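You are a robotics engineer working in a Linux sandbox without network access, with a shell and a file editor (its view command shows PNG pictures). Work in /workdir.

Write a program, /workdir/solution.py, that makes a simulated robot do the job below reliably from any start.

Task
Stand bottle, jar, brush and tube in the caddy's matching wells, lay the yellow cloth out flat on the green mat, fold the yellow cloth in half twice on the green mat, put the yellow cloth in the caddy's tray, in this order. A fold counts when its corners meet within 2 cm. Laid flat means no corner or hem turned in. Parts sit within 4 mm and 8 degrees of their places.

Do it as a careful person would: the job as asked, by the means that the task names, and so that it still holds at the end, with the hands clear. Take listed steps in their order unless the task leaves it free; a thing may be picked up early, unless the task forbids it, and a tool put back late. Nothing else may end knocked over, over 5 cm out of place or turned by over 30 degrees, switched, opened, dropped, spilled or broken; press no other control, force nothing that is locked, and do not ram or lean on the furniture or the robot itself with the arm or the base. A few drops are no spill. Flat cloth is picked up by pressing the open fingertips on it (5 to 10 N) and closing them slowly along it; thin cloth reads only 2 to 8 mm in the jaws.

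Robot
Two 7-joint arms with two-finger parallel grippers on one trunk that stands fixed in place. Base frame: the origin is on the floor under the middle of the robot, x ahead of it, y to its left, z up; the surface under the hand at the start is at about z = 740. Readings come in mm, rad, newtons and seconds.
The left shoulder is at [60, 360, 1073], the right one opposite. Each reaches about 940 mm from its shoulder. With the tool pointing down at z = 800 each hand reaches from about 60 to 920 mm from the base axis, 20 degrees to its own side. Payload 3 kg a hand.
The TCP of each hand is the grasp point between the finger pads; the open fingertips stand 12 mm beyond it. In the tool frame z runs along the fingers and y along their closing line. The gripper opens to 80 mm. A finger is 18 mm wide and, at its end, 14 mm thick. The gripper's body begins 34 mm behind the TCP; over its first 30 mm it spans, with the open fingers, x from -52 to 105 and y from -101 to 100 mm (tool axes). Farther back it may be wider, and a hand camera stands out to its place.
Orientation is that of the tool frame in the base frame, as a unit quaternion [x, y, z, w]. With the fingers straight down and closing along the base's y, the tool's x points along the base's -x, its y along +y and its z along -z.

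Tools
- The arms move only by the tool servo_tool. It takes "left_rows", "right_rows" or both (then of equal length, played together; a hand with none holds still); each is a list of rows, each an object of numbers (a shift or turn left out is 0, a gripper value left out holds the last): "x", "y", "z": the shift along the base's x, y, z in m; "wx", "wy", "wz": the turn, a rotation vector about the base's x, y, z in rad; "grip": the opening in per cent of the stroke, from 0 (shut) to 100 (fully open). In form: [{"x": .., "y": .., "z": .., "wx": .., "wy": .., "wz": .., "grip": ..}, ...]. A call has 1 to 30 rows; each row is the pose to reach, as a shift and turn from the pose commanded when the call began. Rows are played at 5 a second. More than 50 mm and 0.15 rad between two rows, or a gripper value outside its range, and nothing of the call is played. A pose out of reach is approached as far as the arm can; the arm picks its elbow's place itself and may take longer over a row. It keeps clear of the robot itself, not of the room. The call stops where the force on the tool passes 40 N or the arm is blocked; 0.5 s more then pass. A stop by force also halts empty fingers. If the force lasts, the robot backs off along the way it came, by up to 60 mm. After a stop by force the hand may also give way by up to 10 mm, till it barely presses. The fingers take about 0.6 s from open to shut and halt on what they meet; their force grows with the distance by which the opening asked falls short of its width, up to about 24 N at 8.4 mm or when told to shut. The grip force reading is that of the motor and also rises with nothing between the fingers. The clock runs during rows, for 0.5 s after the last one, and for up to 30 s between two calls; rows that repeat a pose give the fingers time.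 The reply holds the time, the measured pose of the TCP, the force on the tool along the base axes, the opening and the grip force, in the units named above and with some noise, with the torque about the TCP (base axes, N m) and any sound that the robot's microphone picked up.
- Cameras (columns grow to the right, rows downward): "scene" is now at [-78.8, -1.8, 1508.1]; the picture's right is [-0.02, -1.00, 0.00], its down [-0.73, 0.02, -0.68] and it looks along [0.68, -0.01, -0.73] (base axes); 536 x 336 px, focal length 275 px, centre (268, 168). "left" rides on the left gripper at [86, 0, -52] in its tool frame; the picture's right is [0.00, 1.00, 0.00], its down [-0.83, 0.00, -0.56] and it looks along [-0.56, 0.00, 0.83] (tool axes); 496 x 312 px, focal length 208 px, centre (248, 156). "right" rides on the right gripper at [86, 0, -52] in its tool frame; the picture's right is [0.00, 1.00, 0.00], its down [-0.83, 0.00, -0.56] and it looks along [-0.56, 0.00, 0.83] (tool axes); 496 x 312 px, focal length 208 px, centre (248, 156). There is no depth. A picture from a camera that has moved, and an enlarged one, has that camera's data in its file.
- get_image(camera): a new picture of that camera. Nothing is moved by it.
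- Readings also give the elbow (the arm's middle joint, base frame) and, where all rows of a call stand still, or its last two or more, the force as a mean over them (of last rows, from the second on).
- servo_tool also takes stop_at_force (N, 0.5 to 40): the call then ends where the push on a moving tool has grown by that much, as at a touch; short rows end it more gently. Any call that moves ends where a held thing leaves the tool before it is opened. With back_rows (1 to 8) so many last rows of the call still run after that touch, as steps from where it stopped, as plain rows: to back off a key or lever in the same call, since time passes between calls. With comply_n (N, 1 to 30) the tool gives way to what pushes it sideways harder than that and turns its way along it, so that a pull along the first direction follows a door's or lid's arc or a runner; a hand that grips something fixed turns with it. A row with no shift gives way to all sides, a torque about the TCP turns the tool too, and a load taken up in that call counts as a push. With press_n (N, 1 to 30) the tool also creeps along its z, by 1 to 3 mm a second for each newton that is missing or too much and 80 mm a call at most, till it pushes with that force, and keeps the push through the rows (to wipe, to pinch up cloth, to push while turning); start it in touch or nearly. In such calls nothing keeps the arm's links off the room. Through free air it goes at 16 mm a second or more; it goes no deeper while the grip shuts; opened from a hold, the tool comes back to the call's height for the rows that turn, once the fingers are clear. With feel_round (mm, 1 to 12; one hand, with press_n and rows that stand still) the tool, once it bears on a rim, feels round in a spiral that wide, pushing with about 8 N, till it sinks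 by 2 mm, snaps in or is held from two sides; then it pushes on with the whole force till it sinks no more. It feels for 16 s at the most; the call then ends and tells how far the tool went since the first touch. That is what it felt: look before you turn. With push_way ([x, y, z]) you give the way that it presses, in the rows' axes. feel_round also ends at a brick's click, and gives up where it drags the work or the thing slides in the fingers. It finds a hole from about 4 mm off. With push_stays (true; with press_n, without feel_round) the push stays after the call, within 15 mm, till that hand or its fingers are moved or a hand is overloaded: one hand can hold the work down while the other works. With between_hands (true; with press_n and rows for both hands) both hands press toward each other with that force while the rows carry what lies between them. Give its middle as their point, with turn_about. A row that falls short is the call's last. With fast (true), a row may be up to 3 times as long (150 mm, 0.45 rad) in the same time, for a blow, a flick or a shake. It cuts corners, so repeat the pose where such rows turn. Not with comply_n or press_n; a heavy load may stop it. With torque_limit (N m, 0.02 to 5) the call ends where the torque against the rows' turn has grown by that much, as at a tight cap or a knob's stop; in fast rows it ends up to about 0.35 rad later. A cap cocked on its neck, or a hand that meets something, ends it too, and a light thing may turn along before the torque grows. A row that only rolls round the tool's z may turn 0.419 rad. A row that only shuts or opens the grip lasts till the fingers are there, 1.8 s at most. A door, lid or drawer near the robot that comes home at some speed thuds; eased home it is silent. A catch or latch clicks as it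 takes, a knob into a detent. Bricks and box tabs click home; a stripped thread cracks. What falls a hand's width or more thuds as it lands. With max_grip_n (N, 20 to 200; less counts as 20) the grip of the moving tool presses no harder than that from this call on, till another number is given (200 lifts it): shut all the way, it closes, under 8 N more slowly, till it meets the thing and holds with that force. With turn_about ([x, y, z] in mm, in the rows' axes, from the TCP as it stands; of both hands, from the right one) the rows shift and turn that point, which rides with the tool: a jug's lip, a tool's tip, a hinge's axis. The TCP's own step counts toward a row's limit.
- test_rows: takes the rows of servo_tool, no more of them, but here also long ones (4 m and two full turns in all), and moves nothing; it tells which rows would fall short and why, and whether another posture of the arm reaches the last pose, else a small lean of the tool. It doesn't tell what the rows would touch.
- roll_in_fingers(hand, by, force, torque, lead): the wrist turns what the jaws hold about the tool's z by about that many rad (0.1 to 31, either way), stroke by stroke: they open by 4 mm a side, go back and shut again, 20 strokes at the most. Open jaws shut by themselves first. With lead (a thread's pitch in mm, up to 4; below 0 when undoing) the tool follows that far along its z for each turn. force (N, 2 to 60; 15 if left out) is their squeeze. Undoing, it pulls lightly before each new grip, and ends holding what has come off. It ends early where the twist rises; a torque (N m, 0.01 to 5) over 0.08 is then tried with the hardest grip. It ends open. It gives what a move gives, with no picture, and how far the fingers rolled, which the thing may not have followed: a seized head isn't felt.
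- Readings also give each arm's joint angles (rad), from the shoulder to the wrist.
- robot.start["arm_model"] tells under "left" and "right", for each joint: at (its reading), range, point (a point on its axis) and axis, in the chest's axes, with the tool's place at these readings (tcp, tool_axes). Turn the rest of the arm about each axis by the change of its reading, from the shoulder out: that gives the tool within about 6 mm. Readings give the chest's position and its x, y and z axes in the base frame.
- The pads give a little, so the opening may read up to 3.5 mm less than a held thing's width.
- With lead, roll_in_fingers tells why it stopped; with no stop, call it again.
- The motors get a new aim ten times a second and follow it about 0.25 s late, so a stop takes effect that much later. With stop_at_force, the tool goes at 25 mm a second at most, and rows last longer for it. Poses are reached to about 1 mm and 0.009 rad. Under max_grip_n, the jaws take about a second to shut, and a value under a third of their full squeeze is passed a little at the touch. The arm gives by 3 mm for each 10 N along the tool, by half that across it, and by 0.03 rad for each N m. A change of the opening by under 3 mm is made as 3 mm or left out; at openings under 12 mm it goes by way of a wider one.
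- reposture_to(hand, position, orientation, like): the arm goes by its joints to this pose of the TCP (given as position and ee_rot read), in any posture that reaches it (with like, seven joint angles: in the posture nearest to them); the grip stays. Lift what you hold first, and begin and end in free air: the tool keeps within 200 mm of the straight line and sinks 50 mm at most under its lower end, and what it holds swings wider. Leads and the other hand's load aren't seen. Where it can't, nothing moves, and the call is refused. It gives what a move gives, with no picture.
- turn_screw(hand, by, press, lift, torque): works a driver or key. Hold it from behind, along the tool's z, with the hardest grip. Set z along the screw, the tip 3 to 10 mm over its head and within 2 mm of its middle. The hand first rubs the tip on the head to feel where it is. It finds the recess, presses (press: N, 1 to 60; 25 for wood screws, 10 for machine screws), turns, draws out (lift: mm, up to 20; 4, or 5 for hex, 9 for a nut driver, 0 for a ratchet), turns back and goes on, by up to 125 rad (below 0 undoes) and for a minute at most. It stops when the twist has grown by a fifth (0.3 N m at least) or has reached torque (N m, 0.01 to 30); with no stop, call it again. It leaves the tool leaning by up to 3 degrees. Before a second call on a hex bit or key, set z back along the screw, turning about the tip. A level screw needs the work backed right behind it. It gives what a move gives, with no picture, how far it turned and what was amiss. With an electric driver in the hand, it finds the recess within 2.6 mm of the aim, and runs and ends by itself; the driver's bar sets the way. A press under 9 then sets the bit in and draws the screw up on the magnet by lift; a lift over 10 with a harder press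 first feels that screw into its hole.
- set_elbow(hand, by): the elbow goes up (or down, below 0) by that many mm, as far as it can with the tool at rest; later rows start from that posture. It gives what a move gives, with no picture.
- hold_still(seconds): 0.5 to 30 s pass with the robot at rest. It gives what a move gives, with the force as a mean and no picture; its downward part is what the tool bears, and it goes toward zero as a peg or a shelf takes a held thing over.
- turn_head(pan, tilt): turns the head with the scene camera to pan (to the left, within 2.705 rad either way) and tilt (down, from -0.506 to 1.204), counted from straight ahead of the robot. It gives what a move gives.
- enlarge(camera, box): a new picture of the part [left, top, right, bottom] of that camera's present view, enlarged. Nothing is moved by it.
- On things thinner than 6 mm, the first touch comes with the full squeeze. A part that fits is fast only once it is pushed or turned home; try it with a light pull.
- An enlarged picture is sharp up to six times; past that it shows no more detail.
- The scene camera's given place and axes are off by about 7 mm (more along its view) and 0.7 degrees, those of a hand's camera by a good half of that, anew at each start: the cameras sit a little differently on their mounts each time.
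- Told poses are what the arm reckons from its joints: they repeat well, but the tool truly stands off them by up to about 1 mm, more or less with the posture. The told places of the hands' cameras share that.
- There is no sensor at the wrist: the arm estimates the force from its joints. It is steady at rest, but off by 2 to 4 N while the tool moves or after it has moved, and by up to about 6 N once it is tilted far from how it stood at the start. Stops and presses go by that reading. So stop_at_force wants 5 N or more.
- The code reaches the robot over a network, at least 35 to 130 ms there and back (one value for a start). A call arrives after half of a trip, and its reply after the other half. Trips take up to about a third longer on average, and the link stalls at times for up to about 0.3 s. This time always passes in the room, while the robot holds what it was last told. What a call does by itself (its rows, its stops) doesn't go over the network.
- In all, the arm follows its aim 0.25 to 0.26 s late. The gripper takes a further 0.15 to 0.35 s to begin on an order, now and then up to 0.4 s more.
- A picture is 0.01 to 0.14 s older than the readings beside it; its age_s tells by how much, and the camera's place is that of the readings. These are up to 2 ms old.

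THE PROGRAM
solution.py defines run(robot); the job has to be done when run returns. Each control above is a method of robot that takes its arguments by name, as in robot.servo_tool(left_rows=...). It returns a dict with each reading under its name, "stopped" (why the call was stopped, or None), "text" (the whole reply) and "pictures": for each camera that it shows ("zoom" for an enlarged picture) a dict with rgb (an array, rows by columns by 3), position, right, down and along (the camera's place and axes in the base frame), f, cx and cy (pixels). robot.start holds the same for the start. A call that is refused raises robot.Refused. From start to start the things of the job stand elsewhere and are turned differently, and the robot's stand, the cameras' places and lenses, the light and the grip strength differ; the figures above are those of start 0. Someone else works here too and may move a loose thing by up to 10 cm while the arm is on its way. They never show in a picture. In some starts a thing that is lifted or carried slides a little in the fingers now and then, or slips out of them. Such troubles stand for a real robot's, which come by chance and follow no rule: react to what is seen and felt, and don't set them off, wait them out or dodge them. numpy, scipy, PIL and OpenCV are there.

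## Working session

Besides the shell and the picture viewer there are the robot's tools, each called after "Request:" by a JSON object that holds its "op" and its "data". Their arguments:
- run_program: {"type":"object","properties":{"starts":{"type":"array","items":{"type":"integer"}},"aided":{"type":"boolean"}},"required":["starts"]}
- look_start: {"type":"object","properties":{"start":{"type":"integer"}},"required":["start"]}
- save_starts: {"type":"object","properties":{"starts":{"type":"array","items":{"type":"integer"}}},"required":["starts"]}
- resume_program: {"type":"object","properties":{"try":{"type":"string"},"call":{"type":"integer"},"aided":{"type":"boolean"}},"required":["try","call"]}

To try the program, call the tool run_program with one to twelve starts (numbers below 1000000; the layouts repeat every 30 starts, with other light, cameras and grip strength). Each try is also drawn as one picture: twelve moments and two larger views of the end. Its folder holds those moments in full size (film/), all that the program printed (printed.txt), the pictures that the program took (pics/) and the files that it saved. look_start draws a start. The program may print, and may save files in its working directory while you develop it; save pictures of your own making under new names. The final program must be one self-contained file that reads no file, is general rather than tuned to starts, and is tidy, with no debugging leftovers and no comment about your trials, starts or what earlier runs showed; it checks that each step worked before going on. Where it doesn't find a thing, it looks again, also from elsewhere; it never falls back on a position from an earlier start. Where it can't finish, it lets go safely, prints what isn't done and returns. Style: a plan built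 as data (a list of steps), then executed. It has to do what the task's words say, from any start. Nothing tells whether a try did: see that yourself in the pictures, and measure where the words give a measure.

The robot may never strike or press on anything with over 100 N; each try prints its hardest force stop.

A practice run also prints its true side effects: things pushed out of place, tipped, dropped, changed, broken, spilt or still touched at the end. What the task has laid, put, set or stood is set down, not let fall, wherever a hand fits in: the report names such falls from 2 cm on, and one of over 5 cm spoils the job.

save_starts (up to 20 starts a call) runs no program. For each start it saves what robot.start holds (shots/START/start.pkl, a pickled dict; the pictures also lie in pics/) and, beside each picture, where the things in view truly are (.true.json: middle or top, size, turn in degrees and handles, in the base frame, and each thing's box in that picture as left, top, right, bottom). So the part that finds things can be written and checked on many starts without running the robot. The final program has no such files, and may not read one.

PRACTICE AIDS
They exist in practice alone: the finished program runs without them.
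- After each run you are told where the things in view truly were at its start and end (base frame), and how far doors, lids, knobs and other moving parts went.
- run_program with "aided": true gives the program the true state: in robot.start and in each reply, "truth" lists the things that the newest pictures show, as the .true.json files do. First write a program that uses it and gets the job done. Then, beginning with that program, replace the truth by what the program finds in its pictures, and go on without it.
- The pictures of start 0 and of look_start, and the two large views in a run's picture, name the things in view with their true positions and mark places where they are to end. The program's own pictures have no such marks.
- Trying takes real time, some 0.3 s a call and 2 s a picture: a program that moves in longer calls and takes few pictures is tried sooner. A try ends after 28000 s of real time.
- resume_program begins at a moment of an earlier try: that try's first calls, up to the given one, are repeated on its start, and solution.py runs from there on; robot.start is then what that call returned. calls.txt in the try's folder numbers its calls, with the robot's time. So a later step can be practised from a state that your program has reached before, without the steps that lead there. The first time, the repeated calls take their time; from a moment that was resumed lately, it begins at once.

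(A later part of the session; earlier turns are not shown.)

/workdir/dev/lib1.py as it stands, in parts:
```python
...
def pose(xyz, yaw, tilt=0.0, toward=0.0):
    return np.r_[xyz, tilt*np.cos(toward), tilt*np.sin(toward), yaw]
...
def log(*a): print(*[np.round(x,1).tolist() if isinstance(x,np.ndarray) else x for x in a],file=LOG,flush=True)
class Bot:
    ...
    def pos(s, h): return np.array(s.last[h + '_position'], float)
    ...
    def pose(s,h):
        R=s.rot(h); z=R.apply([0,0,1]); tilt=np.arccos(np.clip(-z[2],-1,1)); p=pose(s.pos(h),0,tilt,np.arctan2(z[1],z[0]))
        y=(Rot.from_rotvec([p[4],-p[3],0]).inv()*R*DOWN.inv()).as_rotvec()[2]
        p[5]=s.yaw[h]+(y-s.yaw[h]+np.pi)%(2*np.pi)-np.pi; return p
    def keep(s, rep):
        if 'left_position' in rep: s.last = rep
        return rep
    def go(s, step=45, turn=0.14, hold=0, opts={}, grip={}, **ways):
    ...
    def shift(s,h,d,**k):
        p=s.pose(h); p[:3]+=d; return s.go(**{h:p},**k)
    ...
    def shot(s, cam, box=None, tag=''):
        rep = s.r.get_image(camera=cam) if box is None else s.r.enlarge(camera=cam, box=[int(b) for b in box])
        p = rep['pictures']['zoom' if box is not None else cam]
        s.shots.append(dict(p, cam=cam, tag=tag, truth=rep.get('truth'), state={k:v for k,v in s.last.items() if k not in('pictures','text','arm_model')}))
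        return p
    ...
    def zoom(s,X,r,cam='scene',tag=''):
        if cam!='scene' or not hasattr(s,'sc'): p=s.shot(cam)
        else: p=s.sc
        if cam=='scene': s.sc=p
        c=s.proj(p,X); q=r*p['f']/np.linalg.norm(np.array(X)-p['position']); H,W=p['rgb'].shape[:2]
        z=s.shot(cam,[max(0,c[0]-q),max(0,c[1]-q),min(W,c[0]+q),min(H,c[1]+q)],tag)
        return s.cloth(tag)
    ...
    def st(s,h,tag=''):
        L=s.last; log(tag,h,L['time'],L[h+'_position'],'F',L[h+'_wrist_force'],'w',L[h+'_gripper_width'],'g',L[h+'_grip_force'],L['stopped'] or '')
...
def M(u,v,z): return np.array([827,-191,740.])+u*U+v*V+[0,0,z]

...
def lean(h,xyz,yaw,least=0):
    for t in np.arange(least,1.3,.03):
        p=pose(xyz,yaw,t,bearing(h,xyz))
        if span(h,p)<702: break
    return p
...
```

View /workdir/tmp/s.png

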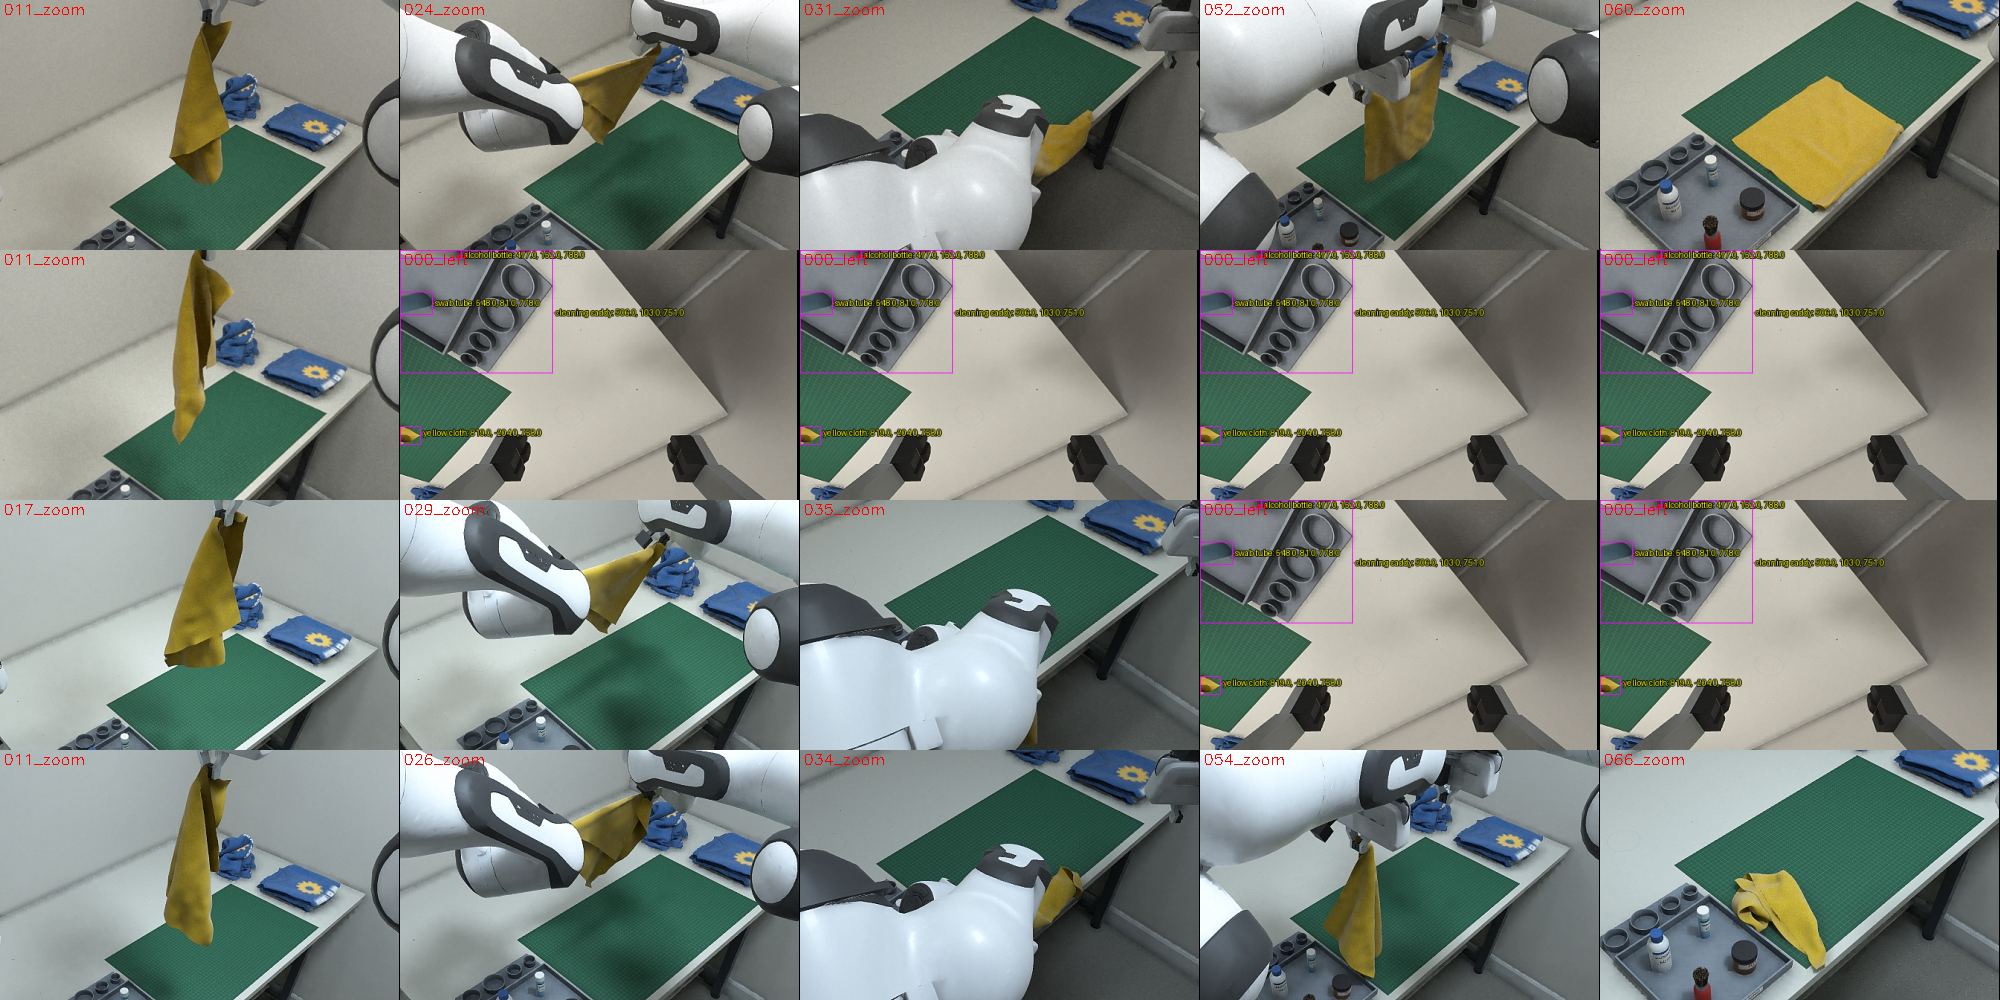

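```bash
cd /workdir; ls; echo ------; cat dev/lib1.py; cat dev/ids.py; cat dev/last.sh; cat dev/sheet.py
```

```text
dev
pics
runs
shots
solution.py
start0
tmp
------
import numpy as np, cv2, pickle, time, os
from scipy.spatial.transform import Rotation as Rot
DOWN = Rot.from_quat([0, 1, 0, 0])
SHOULDER = {'left': np.array([60., 360, 1073]), 'right': np.array([60., -360, 1073])}
def unit(v):
    v=np.asarray(v,float); return v/np.linalg.norm(v)
def rot_of(p):
    return Rot.from_rotvec([p[4], -p[3], 0]) * Rot.from_euler('z', p[5]) * DOWN
def pose(xyz, yaw, tilt=0.0, toward=0.0):
    return np.r_[xyz, tilt*np.cos(toward), tilt*np.sin(toward), yaw]
def bearing(h,p):
    d=np.asarray(p)[:2]-SHOULDER[h][:2]; return np.arctan2(d[1],d[0])
LOG=open('log.txt','w')
def log(*a): print(*[np.round(x,1).tolist() if isinstance(x,np.ndarray) else x for x in a],file=LOG,flush=True)
class Bot:
    def __init__(s, robot):
        s.r = robot; s.last = robot.start; s.shots=[]; s.yaw={'left':0.,'right':0.}; s.calls=0
    def pos(s, h): return np.array(s.last[h + '_position'], float)
    def rot(s, h): return Rot.from_quat(s.last[h + '_ee_rot'])
    def pose(s,h):
        R=s.rot(h); z=R.apply([0,0,1]); tilt=np.arccos(np.clip(-z[2],-1,1)); p=pose(s.pos(h),0,tilt,np.arctan2(z[1],z[0]))
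        y=(Rot.from_rotvec([p[4],-p[3],0]).inv()*R*DOWN.inv()).as_rotvec()[2]
        p[5]=s.yaw[h]+(y-s.yaw[h]+np.pi)%(2*np.pi)-np.pi; return p
    def keep(s, rep):
        if 'left_position' in rep: s.last = rep
        return rep
    def go(s, step=45, turn=0.14, hold=0, opts={}, grip={}, **ways):
        W={h:np.vstack([s.pose(h),np.atleast_2d(w)]) for h,w in ways.items()}
        legs=len(next(iter(W.values())))-1
        cost=np.array([max(max(np.linalg.norm(w[i+1,:3]-w[i,:3])/step,np.linalg.norm(w[i+1,3:]-w[i,3:])/turn*1.0 if np.linalg.norm(w[i+1,3:5]-w[i,3:5])<1e-6 else
             20*(rot_of(w[i]+(w[i+1]-w[i])*.05)*rot_of(w[i]).inv()).magnitude()/turn*1.1) for w in W.values()) for i in range(legs)])+1e-6
        L=np.r_[0,np.cumsum(cost)]; n=int(np.ceil(L[-1])); t=np.r_[np.linspace(0,L[-1],n+1),[L[-1]]*hold]
        P={h:np.stack([np.interp(t,L,w[:,k]) for k in range(6)],1) for h,w in W.items()}
        for i in range(0,len(t)-1,20):
            a={}
            for h,p in P.items():
                a[h+'_rows']=[dict(zip(('x','y','z','wx','wy','wz'),map(float,np.r_[(q[:3]-p[i,:3])/1000,(rot_of(q)*rot_of(p[i]).inv()).as_rotvec()])),**({'grip':grip[h]} if h in grip else {})) for q in p[i+1:i+21]]
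            rep=s.keep(s.r.servo_tool(**a,**opts))
            for h,p in P.items(): s.yaw[h]=p[min(i+20,len(p)-1),5]
            if rep['stopped']: log('STOPPED',rep['stopped']); break
        for h,p in P.items():
            e=np.linalg.norm(s.pos(h)-p[-1,:3]); er=(s.rot(h)*rot_of(p[-1]).inv()).magnitude()
            if e>6 or er>.05: log('SHORT',h,round(e,1),round(er,2),p[-1],s.last[h+'_joint angles'])
        return rep
    def shift(s,h,d,**k):
        p=s.pose(h); p[:3]+=d; return s.go(**{h:p},**k)
    def jaw(s,n=2,**g): return s.keep(s.r.servo_tool(**{h+'_rows':[dict(grip=v)]*n for h,v in g.items()}))
    def shot(s, cam, box=None, tag=''):
        rep = s.r.get_image(camera=cam) if box is None else s.r.enlarge(camera=cam, box=[int(b) for b in box])
        p = rep['pictures']['zoom' if box is not None else cam]
        s.shots.append(dict(p, cam=cam, tag=tag, truth=rep.get('truth'), state={k:v for k,v in s.last.items() if k not in('pictures','text','arm_model')}))
        return p
    def dump(s): pickle.dump(s.shots, open('shots.pkl','wb'))
    def proj(s,p,X):
        d=np.asarray(X,float)-p['position']; z=d@p['along']
        return np.stack([p['cx']+p['f']*(d@p['right'])/z, p['cy']+p['f']*(d@p['down'])/z],-1)
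    def zoom(s,X,r,cam='scene',tag=''):
        if cam!='scene' or not hasattr(s,'sc'): p=s.shot(cam)
        else: p=s.sc
        if cam=='scene': s.sc=p
        c=s.proj(p,X); q=r*p['f']/np.linalg.norm(np.array(X)-p['position']); H,W=p['rgb'].shape[:2]
        z=s.shot(cam,[max(0,c[0]-q),max(0,c[1]-q),min(W,c[0]+q),min(H,c[1]+q)],tag)
        return s.cloth(tag)
    def cloth(s,tag=''):
        for t in s.shots[-1]['truth'] or []:
            if t['name']=='yellow cloth':
                log(tag,round(s.last['time'],1),[[int(x) for x in c] for c in t['own_corners']],t['lies_open'],t['top_z']); s.cen=np.array(t['centre']); return np.array(t['own_corners'])
    def st(s,h,tag=''):
        L=s.last; log(tag,h,L['time'],L[h+'_position'],'F',L[h+'_wrist_force'],'w',L[h+'_gripper_width'],'g',L[h+'_grip_force'],L['stopped'] or '')
    def grab(s,h,xy,yaw,opening=50,force=7):
        s.go(**{h:[pose([*xy,max(830,s.pos(h)[2])],yaw),pose([*xy,790],yaw)]},grip={h:opening})
        s.go(**{h:pose([*xy,762],yaw)},step=15)
        s.keep(s.r.servo_tool(**{h+'_rows':[dict(grip=opening)]*3},press_n=force))
        s.keep(s.r.servo_tool(**{h+'_rows':[dict(grip=0)]*3},press_n=force))
        s.jaw(**{h:0}); s.st(h,'shut')
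def wrap(a,lo=-np.pi/2): return (a-lo)%np.pi+lo
U=np.array([.7071,-.7071,0]); V=np.array([.7071,.7071,0]); Z=np.array([0,0,1.])
def M(u,v,z): return np.array([827,-191,740.])+u*U+v*V+[0,0,z]

def span(h,p):
    z=rot_of(p).apply([0,0,1]); f=p[:3]-207*z-SHOULDER[h]; a=f@z
    return np.hypot(np.linalg.norm(f-a*z)-88,a)
def lean(h,xyz,yaw,least=0):
    for t in np.arange(least,1.3,.03):
        p=pose(xyz,yaw,t,bearing(h,xyz))
        if span(h,p)<702: break
    return p
def W(b,h): return b.last[h+'_gripper_width']
def two(b,L,R,yl,yr,tl=0,**k):
    return b.go(left=[lean('left',p,yl,tl) for p in L],right=[lean('right',p,yr) for p in R],**k)
def pinch(b,h,xy,yaw,op,force=7):
    b.go(**{h:[lean(h,[*xy,max(830,b.pos(h)[2])],yaw),lean(h,[*xy,790],yaw)]},grip={h:op})
    b.go(**{h:lean(h,[*xy,762],yaw)},step=15)
    b.keep(b.r.servo_tool(**{h+'_rows':[dict(grip=op)]*3},press_n=force)); t=b.last['time']
    b.keep(b.r.servo_tool(**{h+'_rows':[dict(grip=0)]*3},press_n=force)); b.st(h,'shut %.1f'%(b.last['time']-t))
    b.go(**{h:lean(h,[*xy,775],yaw)},step=8,grip={h:0},hold=2); b.st(h,'up')
    return W(b,h)>.5
def optionI(b,xy,yaw,op=45):
    b.go(left=pose([450,400,1000],0))
    for i in range(3):
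        if pinch(b,'right',xy,yaw,op+10*i): break
    H=M(-222,-70,555)
    b.go(right=[pose([*xy,1000],yaw),pose(H,yaw)],hold=2); b.st('right')
    if W(b,'right')<.5: return
    c=b.zoom(H-200*Z,280); log('dist',np.linalg.norm(c-b.pos('right'),axis=1)); iD=np.argmin(c[:,2]); tip=c[iD]
    az=np.radians(-85); off=tip-H; turn=az+np.pi-np.arctan2(off[1],off[0]); yaw=(yaw+turn+1.6)%(2*np.pi)-1.6
    yaw=min(yaw,3.6)
    b.go(right=pose(H,yaw),hold=3)
    for i in range(3):
        b.shot('scene'); c=b.cloth(); tip=c[iD]; L=np.linalg.norm(tip-b.pos('right'))
        tilt=1.45; d=rot_of(pose(tip,0,tilt,az)).apply([0,0,1]); g=tip+(14+5*i)*unit(H-tip)+4*d
        b.go(left=[pose([600,300,1000],az,tilt,az)]*(i==0)+[pose(g-150*d,az,tilt,az)],grip={'left':100}); b.shot('left')
        b.go(left=pose(g,az,tilt,az),step=25); b.shot('left')
        b.jaw(4,left=0); b.st('left','air')
        if W(b,'left')>.5: break
        b.go(left=pose(g-150*d,az,tilt,az),grip={'left':100})
    else: return
    S=L-25; yr=min([np.pi/4,np.pi*5/4,-np.pi/4,np.pi*3/4],key=lambda y:abs(y-yaw)+(y>3.8)*9); yl=-np.pi/4
    b.go(left=pose(M(-330,20,330),yl,.9,az),right=pose(M(-120,-70,480),yr))
    two(b,[M(-300,60,330)],[M(-300+S,60,330)],yl,yr,.8,hold=2); b.st('left'); b.st('right'); b.zoom(M(-160,40,200),300)
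    vz=[(60,280),(-60,170),(-190,90)]
    two(b,[M(-300,v,z) for v,z in vz],[M(-300+S,v,z) for v,z in vz],yl,yr,.8,step=30)
    b.go(right=lean('right',M(-300+S,-190,40),yr),step=25)
    b.jaw(right=60); b.go(right=[pose(M(60,-190,200),yr),pose([600,-450,1000],0)])
    c=b.zoom(M(-130,-50,0),300)
    iE=max([(iD+1)%4,(iD+3)%4],key=lambda i:c[i]@V); E=c[iE]
    d=unit(unit(c[iD]-E)[:2]@np.array([[1,1],[-1,1]]))
    for i in range(3):
        if pinch(b,'right',E[:2]+(24+4*i)*d,wrap(np.arctan2(d[1],d[0]),-.6),45+5*i): break
    else: return
    b.shot('right')
    yr=np.pi*3/4 if b.yaw['right']>np.pi/4 else -np.pi/4; yl=-np.pi/4
    b.go(right=lean('right',b.pos('right')+60*Z,b.yaw['right']))
    two(b,[M(-300,-60,350)],[M(-60,-60,350)],yl,yr)
    for S in (255,270,280,290,300):
        two(b,[M(-300,-60,350)],[M(-300+S,-60,350)],yl,yr,hold=2); f=np.array(b.last['left_wrist_force'])@U-np.array(b.last['right_wrist_force'])@U
        log('S',S,round(f,1),W(b,'left'),W(b,'right'))
        if S==255: f0=f
        if S==270: b.zoom(M(-160,-60,200),300)
        if f-f0>5: break
    S-=8
    vz=[(125,340),(125,290),(-20,150),(-140,40),(-178,20)]
    two(b,[M(-295,v,z) for v,z in vz],[M(-295+S,v,z) for v,z in vz],yl,yr,step=30)
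    b.jaw(3,left=40,right=40)
    two(b,[M(-295,-200,40),M(-295,-200,150)],[M(-295+S,-200,40),M(-295+S,-200,150)],yl,yr)
    b.go(left=pose([450,400,1000],0),right=pose([550,-450,1000],0))
    b.zoom(M(-150,-20,0),260)
    return True
START_IDS={0: [585.0, 352.9, 978.2], 1: [481.4, 411.8, 1045.0], 2: [598.9, 338.4, 1065.6], 3: [446.6, 369.8, 985.5], 4: [490.5, 294.4, 1006.5], 5: [586.3, 349.4, 1040.2], 6: [480.7, 376.1, 1026.0], 7: [480.0, 356.9, 1032.9], 8: [535.5, 429.5, 1051.9], 9: [604.3, 323.3, 1044.1], 10: [500.8, 327.9, 984.5], 11: [557.1, 351.9, 982.6], 12: [441.1, 320.3, 1015.2], 13: [517.9, 369.7, 993.3], 14: [476.4, 287.7, 993.5], 15: [552.0, 344.5, 977.7], 16: [514.3, 330.8, 980.6], 17: [405.3, 385.8, 988.7], 18: [403.0, 373.0, 1002.2], 19: [424.9, 347.3, 1074.9], 20: [570.3, 311.1, 1069.3], 21: [526.7, 315.1, 982.2], 22: [454.4, 286.9, 1023.4], 23: [580.3, 281.9, 1049.3], 24: [464.9, 459.1, 1073.5], 25: [564.3, 280.7, 1031.9], 26: [560.1, 354.2, 1043.9], 27: [552.9, 361.3, 1013.4], 28: [482.7, 271.2, 976.4], 29: [552.5, 318.1, 1010.6]}
def start_id(robot):
    return min(START_IDS,key=lambda k:np.linalg.norm(np.array(START_IDS[k])-robot.start['left_position']))
#!/bin/bash
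# prints dirs of latest run
cd /workdir; n=$(ls runs | tail -1 | cut -d_ -f1); ls -dv runs/${n}_*
import sys,cv2,glob,numpy as np,os
def sheet(files,out,cols=3,w=536,h=336):
    ims=[]
    for f in files:
        im=cv2.imread(f); s=min(w/im.shape[1],h/im.shape[0]); im=cv2.resize(im,None,fx=s,fy=s,interpolation=cv2.INTER_AREA if s<1 else cv2.INTER_CUBIC)
        c=np.zeros((h,w,3),np.uint8); c[:im.shape[0],:im.shape[1]]=im[:h,:w]
        cv2.putText(c,os.path.basename(f)[:-4],(3,14),0,0.5,(0,0,255),1); ims.append(c)
    while len(ims)%cols: ims.append(ims[0]*0)
    cv2.imwrite(out,np.vstack([np.hstack(ims[i:i+cols]) for i in range(0,len(ims),cols)]))
if __name__=='__main__':
    cols=int(sys.argv[1]); w=int(sys.argv[2]); sheet(sys.argv[3:],'/workdir/tmp/s.png',cols,w,int(w*336/536))
```

View /workdir/start0/pics/000_scene.png

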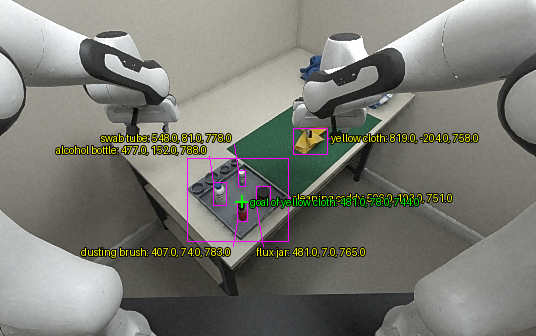

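```bash
cd /workdir; ls runs | tail -12; d=runs/011_start0; tail -8 $d/calls.txt; wc -l $d/calls.txt; tail -30 $d/log.txt; ls $d/pics | tail -5; nproc; free -g
```

```text
009_start0
009_start2
009_start5
010_start0
010_start2
010_start4
010_start5
010_start9
011_start0
011_start2
011_start4
011_start9
40 71.7 s servo_tool
41 71.7 s enlarge
42 76.4 s servo_tool
43 77.4 s servo_tool
44 79.0 s servo_tool
45 80.3 s servo_tool
46 83.3 s servo_tool
47 83.3 s enlarge
47 runs/011_start0/calls.txt
shut 2.1 right 8.5 [747.9, -216.3, 757.5] F [-3.6, -1.1, 6.3] w 1.8 g 23.7 
up right 10.1 [747.5, -217.7, 770.7] F [-2.5, -1.0, -0.7] w 1.8 g 24.2 
 right 13.6 [620.7, -83.6, 1295.9] F [-1.1, -0.8, -0.4] w 1.8 g 24.0 
 13.6 [[629, -83, 920], [655, -57, 1007], [647, -127, 1279], [597, -139, 1091]] 0.11 1286.0
dist [376.0, 292.1, 53.5, 213.6]
 17.5 [[576, -86, 916], [588, -52, 1005], [663, -57, 1278], [649, -40, 1075]] 0.1 1285.0
air left 27.4 [577.6, -90.0, 929.7] F [-1.2, 1.0, 0.5] w 2.0 g 23.2 
 left 31.7 [657.8, 63.1, 1069.8] F [1.7, -2.6, -1.6] w 2.0 g 23.5 
 right 31.7 [908.9, -188.0, 1070.6] F [-3.1, 0.8, -1.8] w 1.4 g 24.0 
 31.7 [[649, 72, 1063], [768, -57, 864], [949, -211, 1031], [798, -85, 911]] 0.13 1090.0
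 41.5 [[472, -105, 822], [699, -125, 741], [741, -364, 741], [666, -189, 741]] 0.42 849.0
shut 6.0 right 52.8 [681.3, -140.3, 754.0] F [-2.4, -0.4, 7.9] w 0.0 g 4.1 
up right 54.5 [679.4, -140.2, 771.5] F [-1.4, 0.7, -1.8] w 0.0 g 4.2 
shut 6.0 right 63.9 [678.5, -142.7, 754.2] F [-2.4, -1.0, 5.7] w 2.8 g 2.8 
up right 65.4 [677.1, -143.9, 771.4] F [-2.3, -1.0, -1.2] w 2.8 g 2.9 
S 255 3.4 2.0 2.8
S 270 8.8 2.0 2.8
 71.7 [[564, -12, 1093], [784, -208, 1061], [787, -232, 839], [588, -30, 832]] 0.11 1102.0
 83.3 [[487, -101, 756], [710, -283, 743], [862, -165, 741], [659, 48, 746]] 0.82 762.0
046_right.png
052_zoom.json
052_zoom.png
060_zoom.json
060_zoom.png
2
               total        used        free      shared  buff/cache   available
Mem:               3           0           3           0           0           3
Swap:              0           0           0
```

View /workdir/runs/011_start0/pics/060_zoom.png

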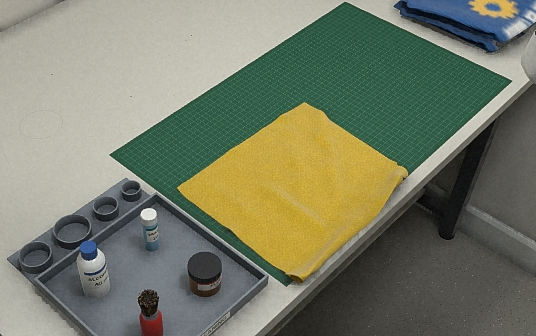

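```bash
cd /workdir; cat runs/011_start0/calls.txt | head -50; cat runs/011_start0/printed.txt | tail -20; ls runs/011_start0 runs/011_start0/film
```

```text
1 1.4 s servo_tool
2 4.3 s servo_tool
3 5.2 s servo_tool
4 6.4 s servo_tool
5 8.5 s servo_tool
6 10.1 s servo_tool
7 13.6 s servo_tool
8 13.7 s get_image
9 13.8 s enlarge
10 17.5 s servo_tool
11 17.6 s get_image
12 22.1 s servo_tool
13 23.1 s servo_tool
14 23.2 s get_image
15 24.9 s servo_tool
16 25.0 s get_image
17 27.4 s servo_tool
18 29.3 s servo_tool
19 31.7 s servo_tool
20 31.7 s enlarge
21 36.2 s servo_tool
22 37.4 s servo_tool
23 39.0 s servo_tool
24 41.5 s servo_tool
25 41.6 s enlarge
26 44.7 s servo_tool
27 45.6 s servo_tool
28 46.8 s servo_tool
29 52.8 s servo_tool
30 54.5 s servo_tool
31 55.8 s servo_tool
32 56.7 s servo_tool
33 57.9 s servo_tool
34 63.9 s servo_tool
35 65.4 s servo_tool
36 65.5 s get_image
37 66.4 s servo_tool
38 69.3 s servo_tool
39 70.5 s servo_tool
40 71.7 s servo_tool
41 71.7 s enlarge
42 76.4 s servo_tool
43 77.4 s servo_tool
44 79.0 s servo_tool
45 80.3 s servo_tool
46 83.3 s servo_tool
47 83.3 s enlarge
runs/011_start0:
calls.txt
film
film.png
log.txt
pics
printed.txt
shots.pkl
solution.py

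runs/011_start0/film:
00_0s.png
01_5s.png
02_14s.png
03_18s.png
04_29s.png
05_36s.png
06_47s.png
07_53s.png
08_64s.png
09_69s.png
10_83s.png
11_83s.png
```

```bash
cd /workdir
cat dev/lib1.py > solution.py; cat >> solution.py <<'E'
def trial(b,h,xy,yaw,op,force,mode):
    log('---',mode,op,force)
    b.go(**{h:[lean(h,[*xy,max(800,b.pos(h)[2])],yaw),lean(h,[*xy,790],yaw)]},grip={h:op})
    b.go(**{h:lean(h,[*xy,762],yaw)},step=15)
    S=lambda rows,**k: (b.keep(b.r.servo_tool(**{h+'_rows':[dict(grip=float(g)) for g in rows]},**k)),b.st(h,str([int(g) for g in rows])))
    S([op]*3,press_n=force)
    if mode=='slow': S(np.linspace(op,0,11)[1:],press_n=force)
    if mode=='steps':
        for g in np.linspace(op,0,5)[1:]: S([g],press_n=force); b.shot(h)
    if mode=='plain': S([0])
    if mode=='plainslow': S(np.linspace(op,0,11)[1:])
    if mode=='once': S([0],press_n=force)
    b.shot(h)
    b.go(**{h:lean(h,[*xy,775],yaw)},step=8,hold=2); b.st(h,'up'); b.shot(h)
    b.go(**{h:lean(h,[*xy,759],yaw)},step=8)
    S([op]); b.shift(h,[0,0,40]); b.shot(h)
def run(robot):
    b=Bot(robot)
    y=-np.pi/4
    trial(b,'right',M(-200,-40,0)[:2],y,100,7,'steps')
    trial(b,'right',M(-120,-40,0)[:2],y,100,7,'slow')
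    trial(b,'right',M(-60,-40,0)[:2],y,100,7,'plain')
    trial(b,'right',M(-240,-40,0)[:2],y,60,7,'slow')
    trial(b,'right',M(-160,-40,0)[:2],y,60,7,'plain')
    trial(b,'right',M(-90,-40,0)[:2],y,60,7,'once')
    b.go(right=pose([550,-450,1000],0))
    b.zoom(M(-150,-20,0),260)
E
```

```text
(no output)
```

Request:
{"op": "resume_program", "data": {"try": "011_start0", "call": 47, "aided": true}}

```text
start 0: the program ran to its end; ended at 165 s after 76 calls; force stops 0; side effects: none; picture: runs/012_start0/film.png
truly, at the start (base frame, mm): alcohol bottle middle [477.0, 152.0, 788.0], turned -45.0 degrees; flux jar middle [481.0, 7.0, 765.0], turned -45.0 degrees; dusting brush middle [407.0, 74.0, 783.0], turned -45.0 degrees; swab tube middle [548.0, 81.0, 778.0], turned -45.0 degrees; yellow cloth middle [819.0, -204.0, 758.0], its own corners [[892.0, -138.0, 741.0], [866.0, -225.0, 741.0], [788.0, -258.0, 744.0], [729.0, -131.0, 741.0]], 21% lying open; caddy's tray top [481.0, 78.0, 744.0], turned -45.0 degrees; cleaning caddy middle [506.0, 103.0, 751.0], turned -45.0 degrees
truly, at the end (base frame, mm): alcohol bottle middle [477.0, 152.0, 788.0], turned -45.0 degrees; flux jar middle [481.0, 7.0, 765.0], turned -45.0 degrees; dusting brush middle [407.0, 74.0, 783.0], turned -45.0 degrees; swab tube middle [548.0, 81.0, 778.0], turned -45.0 degrees; yellow cloth middle [688.0, -112.0, 746.0], its own corners [[545.0, -44.0, 753.0], [773.0, -219.0, 743.0], [843.0, -168.0, 741.0], [683.0, 58.0, 745.0]], 54% lying open; green mat top [827.0, -191.0, 740.0], turned -45.0 degrees; caddy's tray top [481.0, 78.0, 744.0], turned -45.0 degrees; cleaning caddy middle [506.0, 103.0, 751.0], turned -45.0 degrees
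```

```bash
cd /workdir; d=runs/012_start0; cat $d/log.txt; ls $d/pics
```

```text
--- steps 100 7
[100, 100, 100] right 88.8 [657.1, -78.6, 754.0] F [-1.8, -0.1, 1.4] w 80.0 g 0.1 
[75] right 90.4 [657.9, -78.0, 753.9] F [-1.7, 0.5, 7.6] w 60.0 g 0.1 
[50] right 91.6 [658.2, -78.4, 753.9] F [-1.5, -0.9, 7.8] w 40.2 g 0.2 
[25] right 93.2 [657.9, -78.3, 753.9] F [-1.4, -1.1, 6.9] w 18.0 g 1.4 
[0] right 95.4 [658.1, -78.2, 754.2] F [-1.7, -0.8, 7.5] w 10.6 g 24.6 
up right 97.2 [656.1, -78.3, 771.5] F [-2.1, -1.1, -2.0] w 3.6 g 7.4 
[100] right 99.6 [658.0, -78.3, 759.2] F [-2.1, -0.5, -0.9] w 79.6 g 0.1 
--- slow 100 7
[100, 100, 100] right 103.5 [714.2, -134.5, 753.9] F [-2.3, -0.7, 3.1] w 79.6 g 0.0 
[90, 80, 70, 60, 50, 40, 30, 20, 10, 0] right 108.8 [715.3, -134.5, 753.8] F [-3.2, -0.5, 8.2] w 3.0 g 24.3 
up right 110.5 [712.3, -134.8, 770.3] F [-1.5, -0.6, 0.1] w 3.0 g 24.2 
[100] right 113.2 [713.8, -134.6, 758.9] F [-1.7, -1.1, -0.2] w 80.0 g 0.1 
--- plain 100 7
[100, 100, 100] right 117.1 [756.4, -176.6, 754.2] F [-1.4, -1.4, 1.1] w 80.0 g 0.2 
[0] right 122.7 [756.4, -176.4, 754.2] F [-1.3, -1.2, 3.0] w 4.6 g 6.9 
up right 124.3 [756.5, -177.1, 774.1] F [-1.3, 1.4, -1.3] w 3.8 g 5.0 
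[100] right 126.7 [756.4, -177.3, 759.0] F [-1.9, -0.2, 0.1] w 79.6 g 0.0 
--- slow 60 7
[60, 60, 60] right 131.4 [629.1, -49.5, 754.3] F [-1.3, -0.1, 4.3] w 47.6 g 0.1 
[54, 48, 42, 36, 30, 24, 18, 12, 6, 0] right 134.4 [629.8, -48.6, 754.4] F [0.3, 0.1, 7.1] w 2.8 g 23.9 
up right 136.0 [627.4, -50.9, 770.9] F [-0.8, -1.5, -2.1] w 2.8 g 24.1 
[60] right 138.4 [629.6, -49.6, 758.7] F [-1.1, -0.1, -0.3] w 48.0 g 0.1 
--- plain 60 7
[60, 60, 60] right 142.3 [685.2, -106.0, 754.8] F [-1.1, -0.9, 1.3] w 48.0 g 0.1 
[0] right 147.8 [685.2, -106.1, 755.6] F [-1.2, -0.9, 1.2] w 2.8 g 6.2 
up right 149.5 [686.3, -106.0, 774.4] F [-2.3, -1.6, -2.6] w 2.8 g 6.2 
[60] right 151.8 [685.1, -106.3, 758.6] F [-0.4, -1.6, -0.1] w 47.6 g 0.0 
--- once 60 7
[60, 60, 60] right 155.9 [735.2, -155.4, 754.4] F [-3.4, -2.6, 4.3] w 47.6 g 0.4 
[0] right 157.9 [735.3, -155.6, 754.4] F [-2.4, -1.5, 5.8] w 4.4 g 14.6 
up right 159.5 [734.0, -156.1, 770.8] F [-1.1, -1.0, -1.1] w 4.4 g 14.3 
[60] right 162.0 [735.6, -155.2, 758.4] F [-0.5, 0.2, 1.3] w 48.2 g 0.0 
 165.2 [[545, -44, 753], [773, -219, 743], [843, -168, 741], [683, 58, 745]] 0.54 770.0
061_zoom.json
061_zoom.png
067_right.json
067_right.png
069_right.json
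069_right.png
071_right.json
071_right.png
074_right.json
074_right.png
075_right.json
075_right.png
077_right.json
077_right.png
081_right.json
081_right.png
088_right.json
088_right.png
090_right.json
090_right.png
094_right.json
094_right.png
101_right.json
101_right.png
103_right.json
103_right.png
107_right.json
107_right.png
113_right.json
113_right.png
115_right.json
115_right.png
120_right.json
120_right.png
126_right.json
126_right.png
128_right.json
128_right.png
132_right.json
132_right.png
138_right.json
138_right.png
140_right.json
140_right.png
144_right.json
144_right.png
147_scene.json
147_scene.png
148_zoom.json
148_zoom.png
```

```bash
cd /workdir; d=runs/012_start0/pics; python dev/sheet.py 4 400 $d/{067,069,071,074,075,077,081,088,090,094,113,115,120,138,144}_right.png $d/148_zoom.png
```

```text
(no output)
```

View /workdir/tmp/s.png

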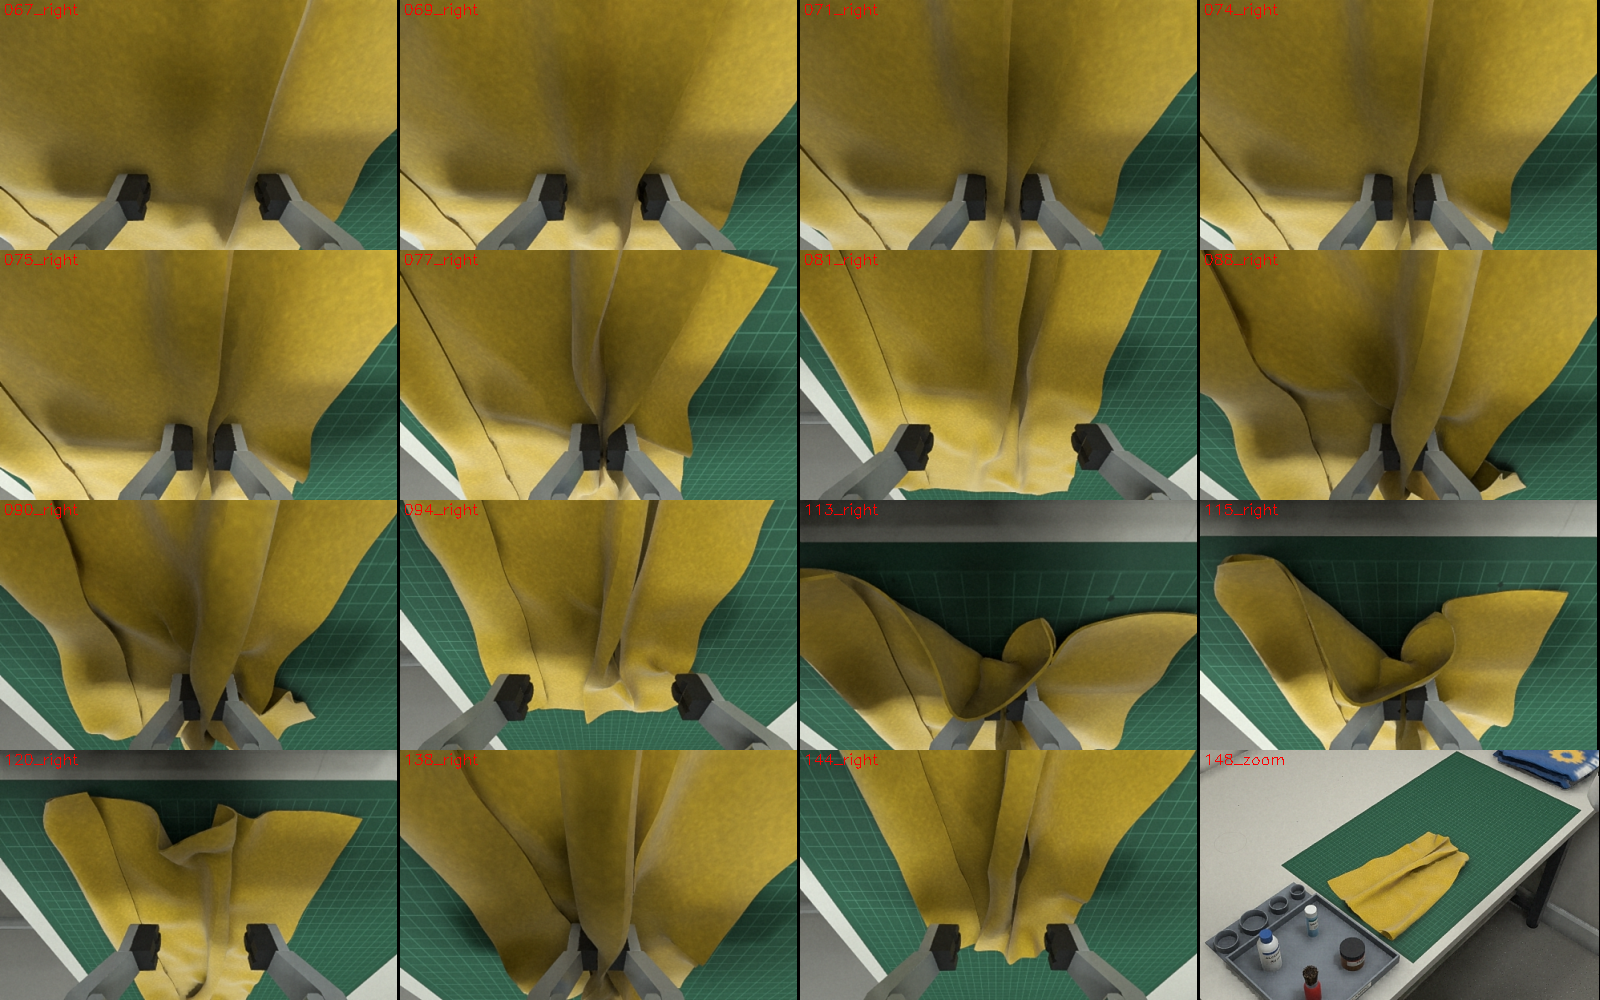

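```bash
cd /workdir
ls shots/0 shots/0/pics; python dev/sheet.py 3 496 shots/{0,1,2}/pics/*left.png shots/{3,4,5}/pics/*right.png
```

```text
shots/0:
pics
start.pkl

shots/0/pics:
000_left.json
000_left.png
000_left.true.json
000_right.json
000_right.png
000_right.true.json
000_scene.json
000_scene.png
000_scene.true.json
```

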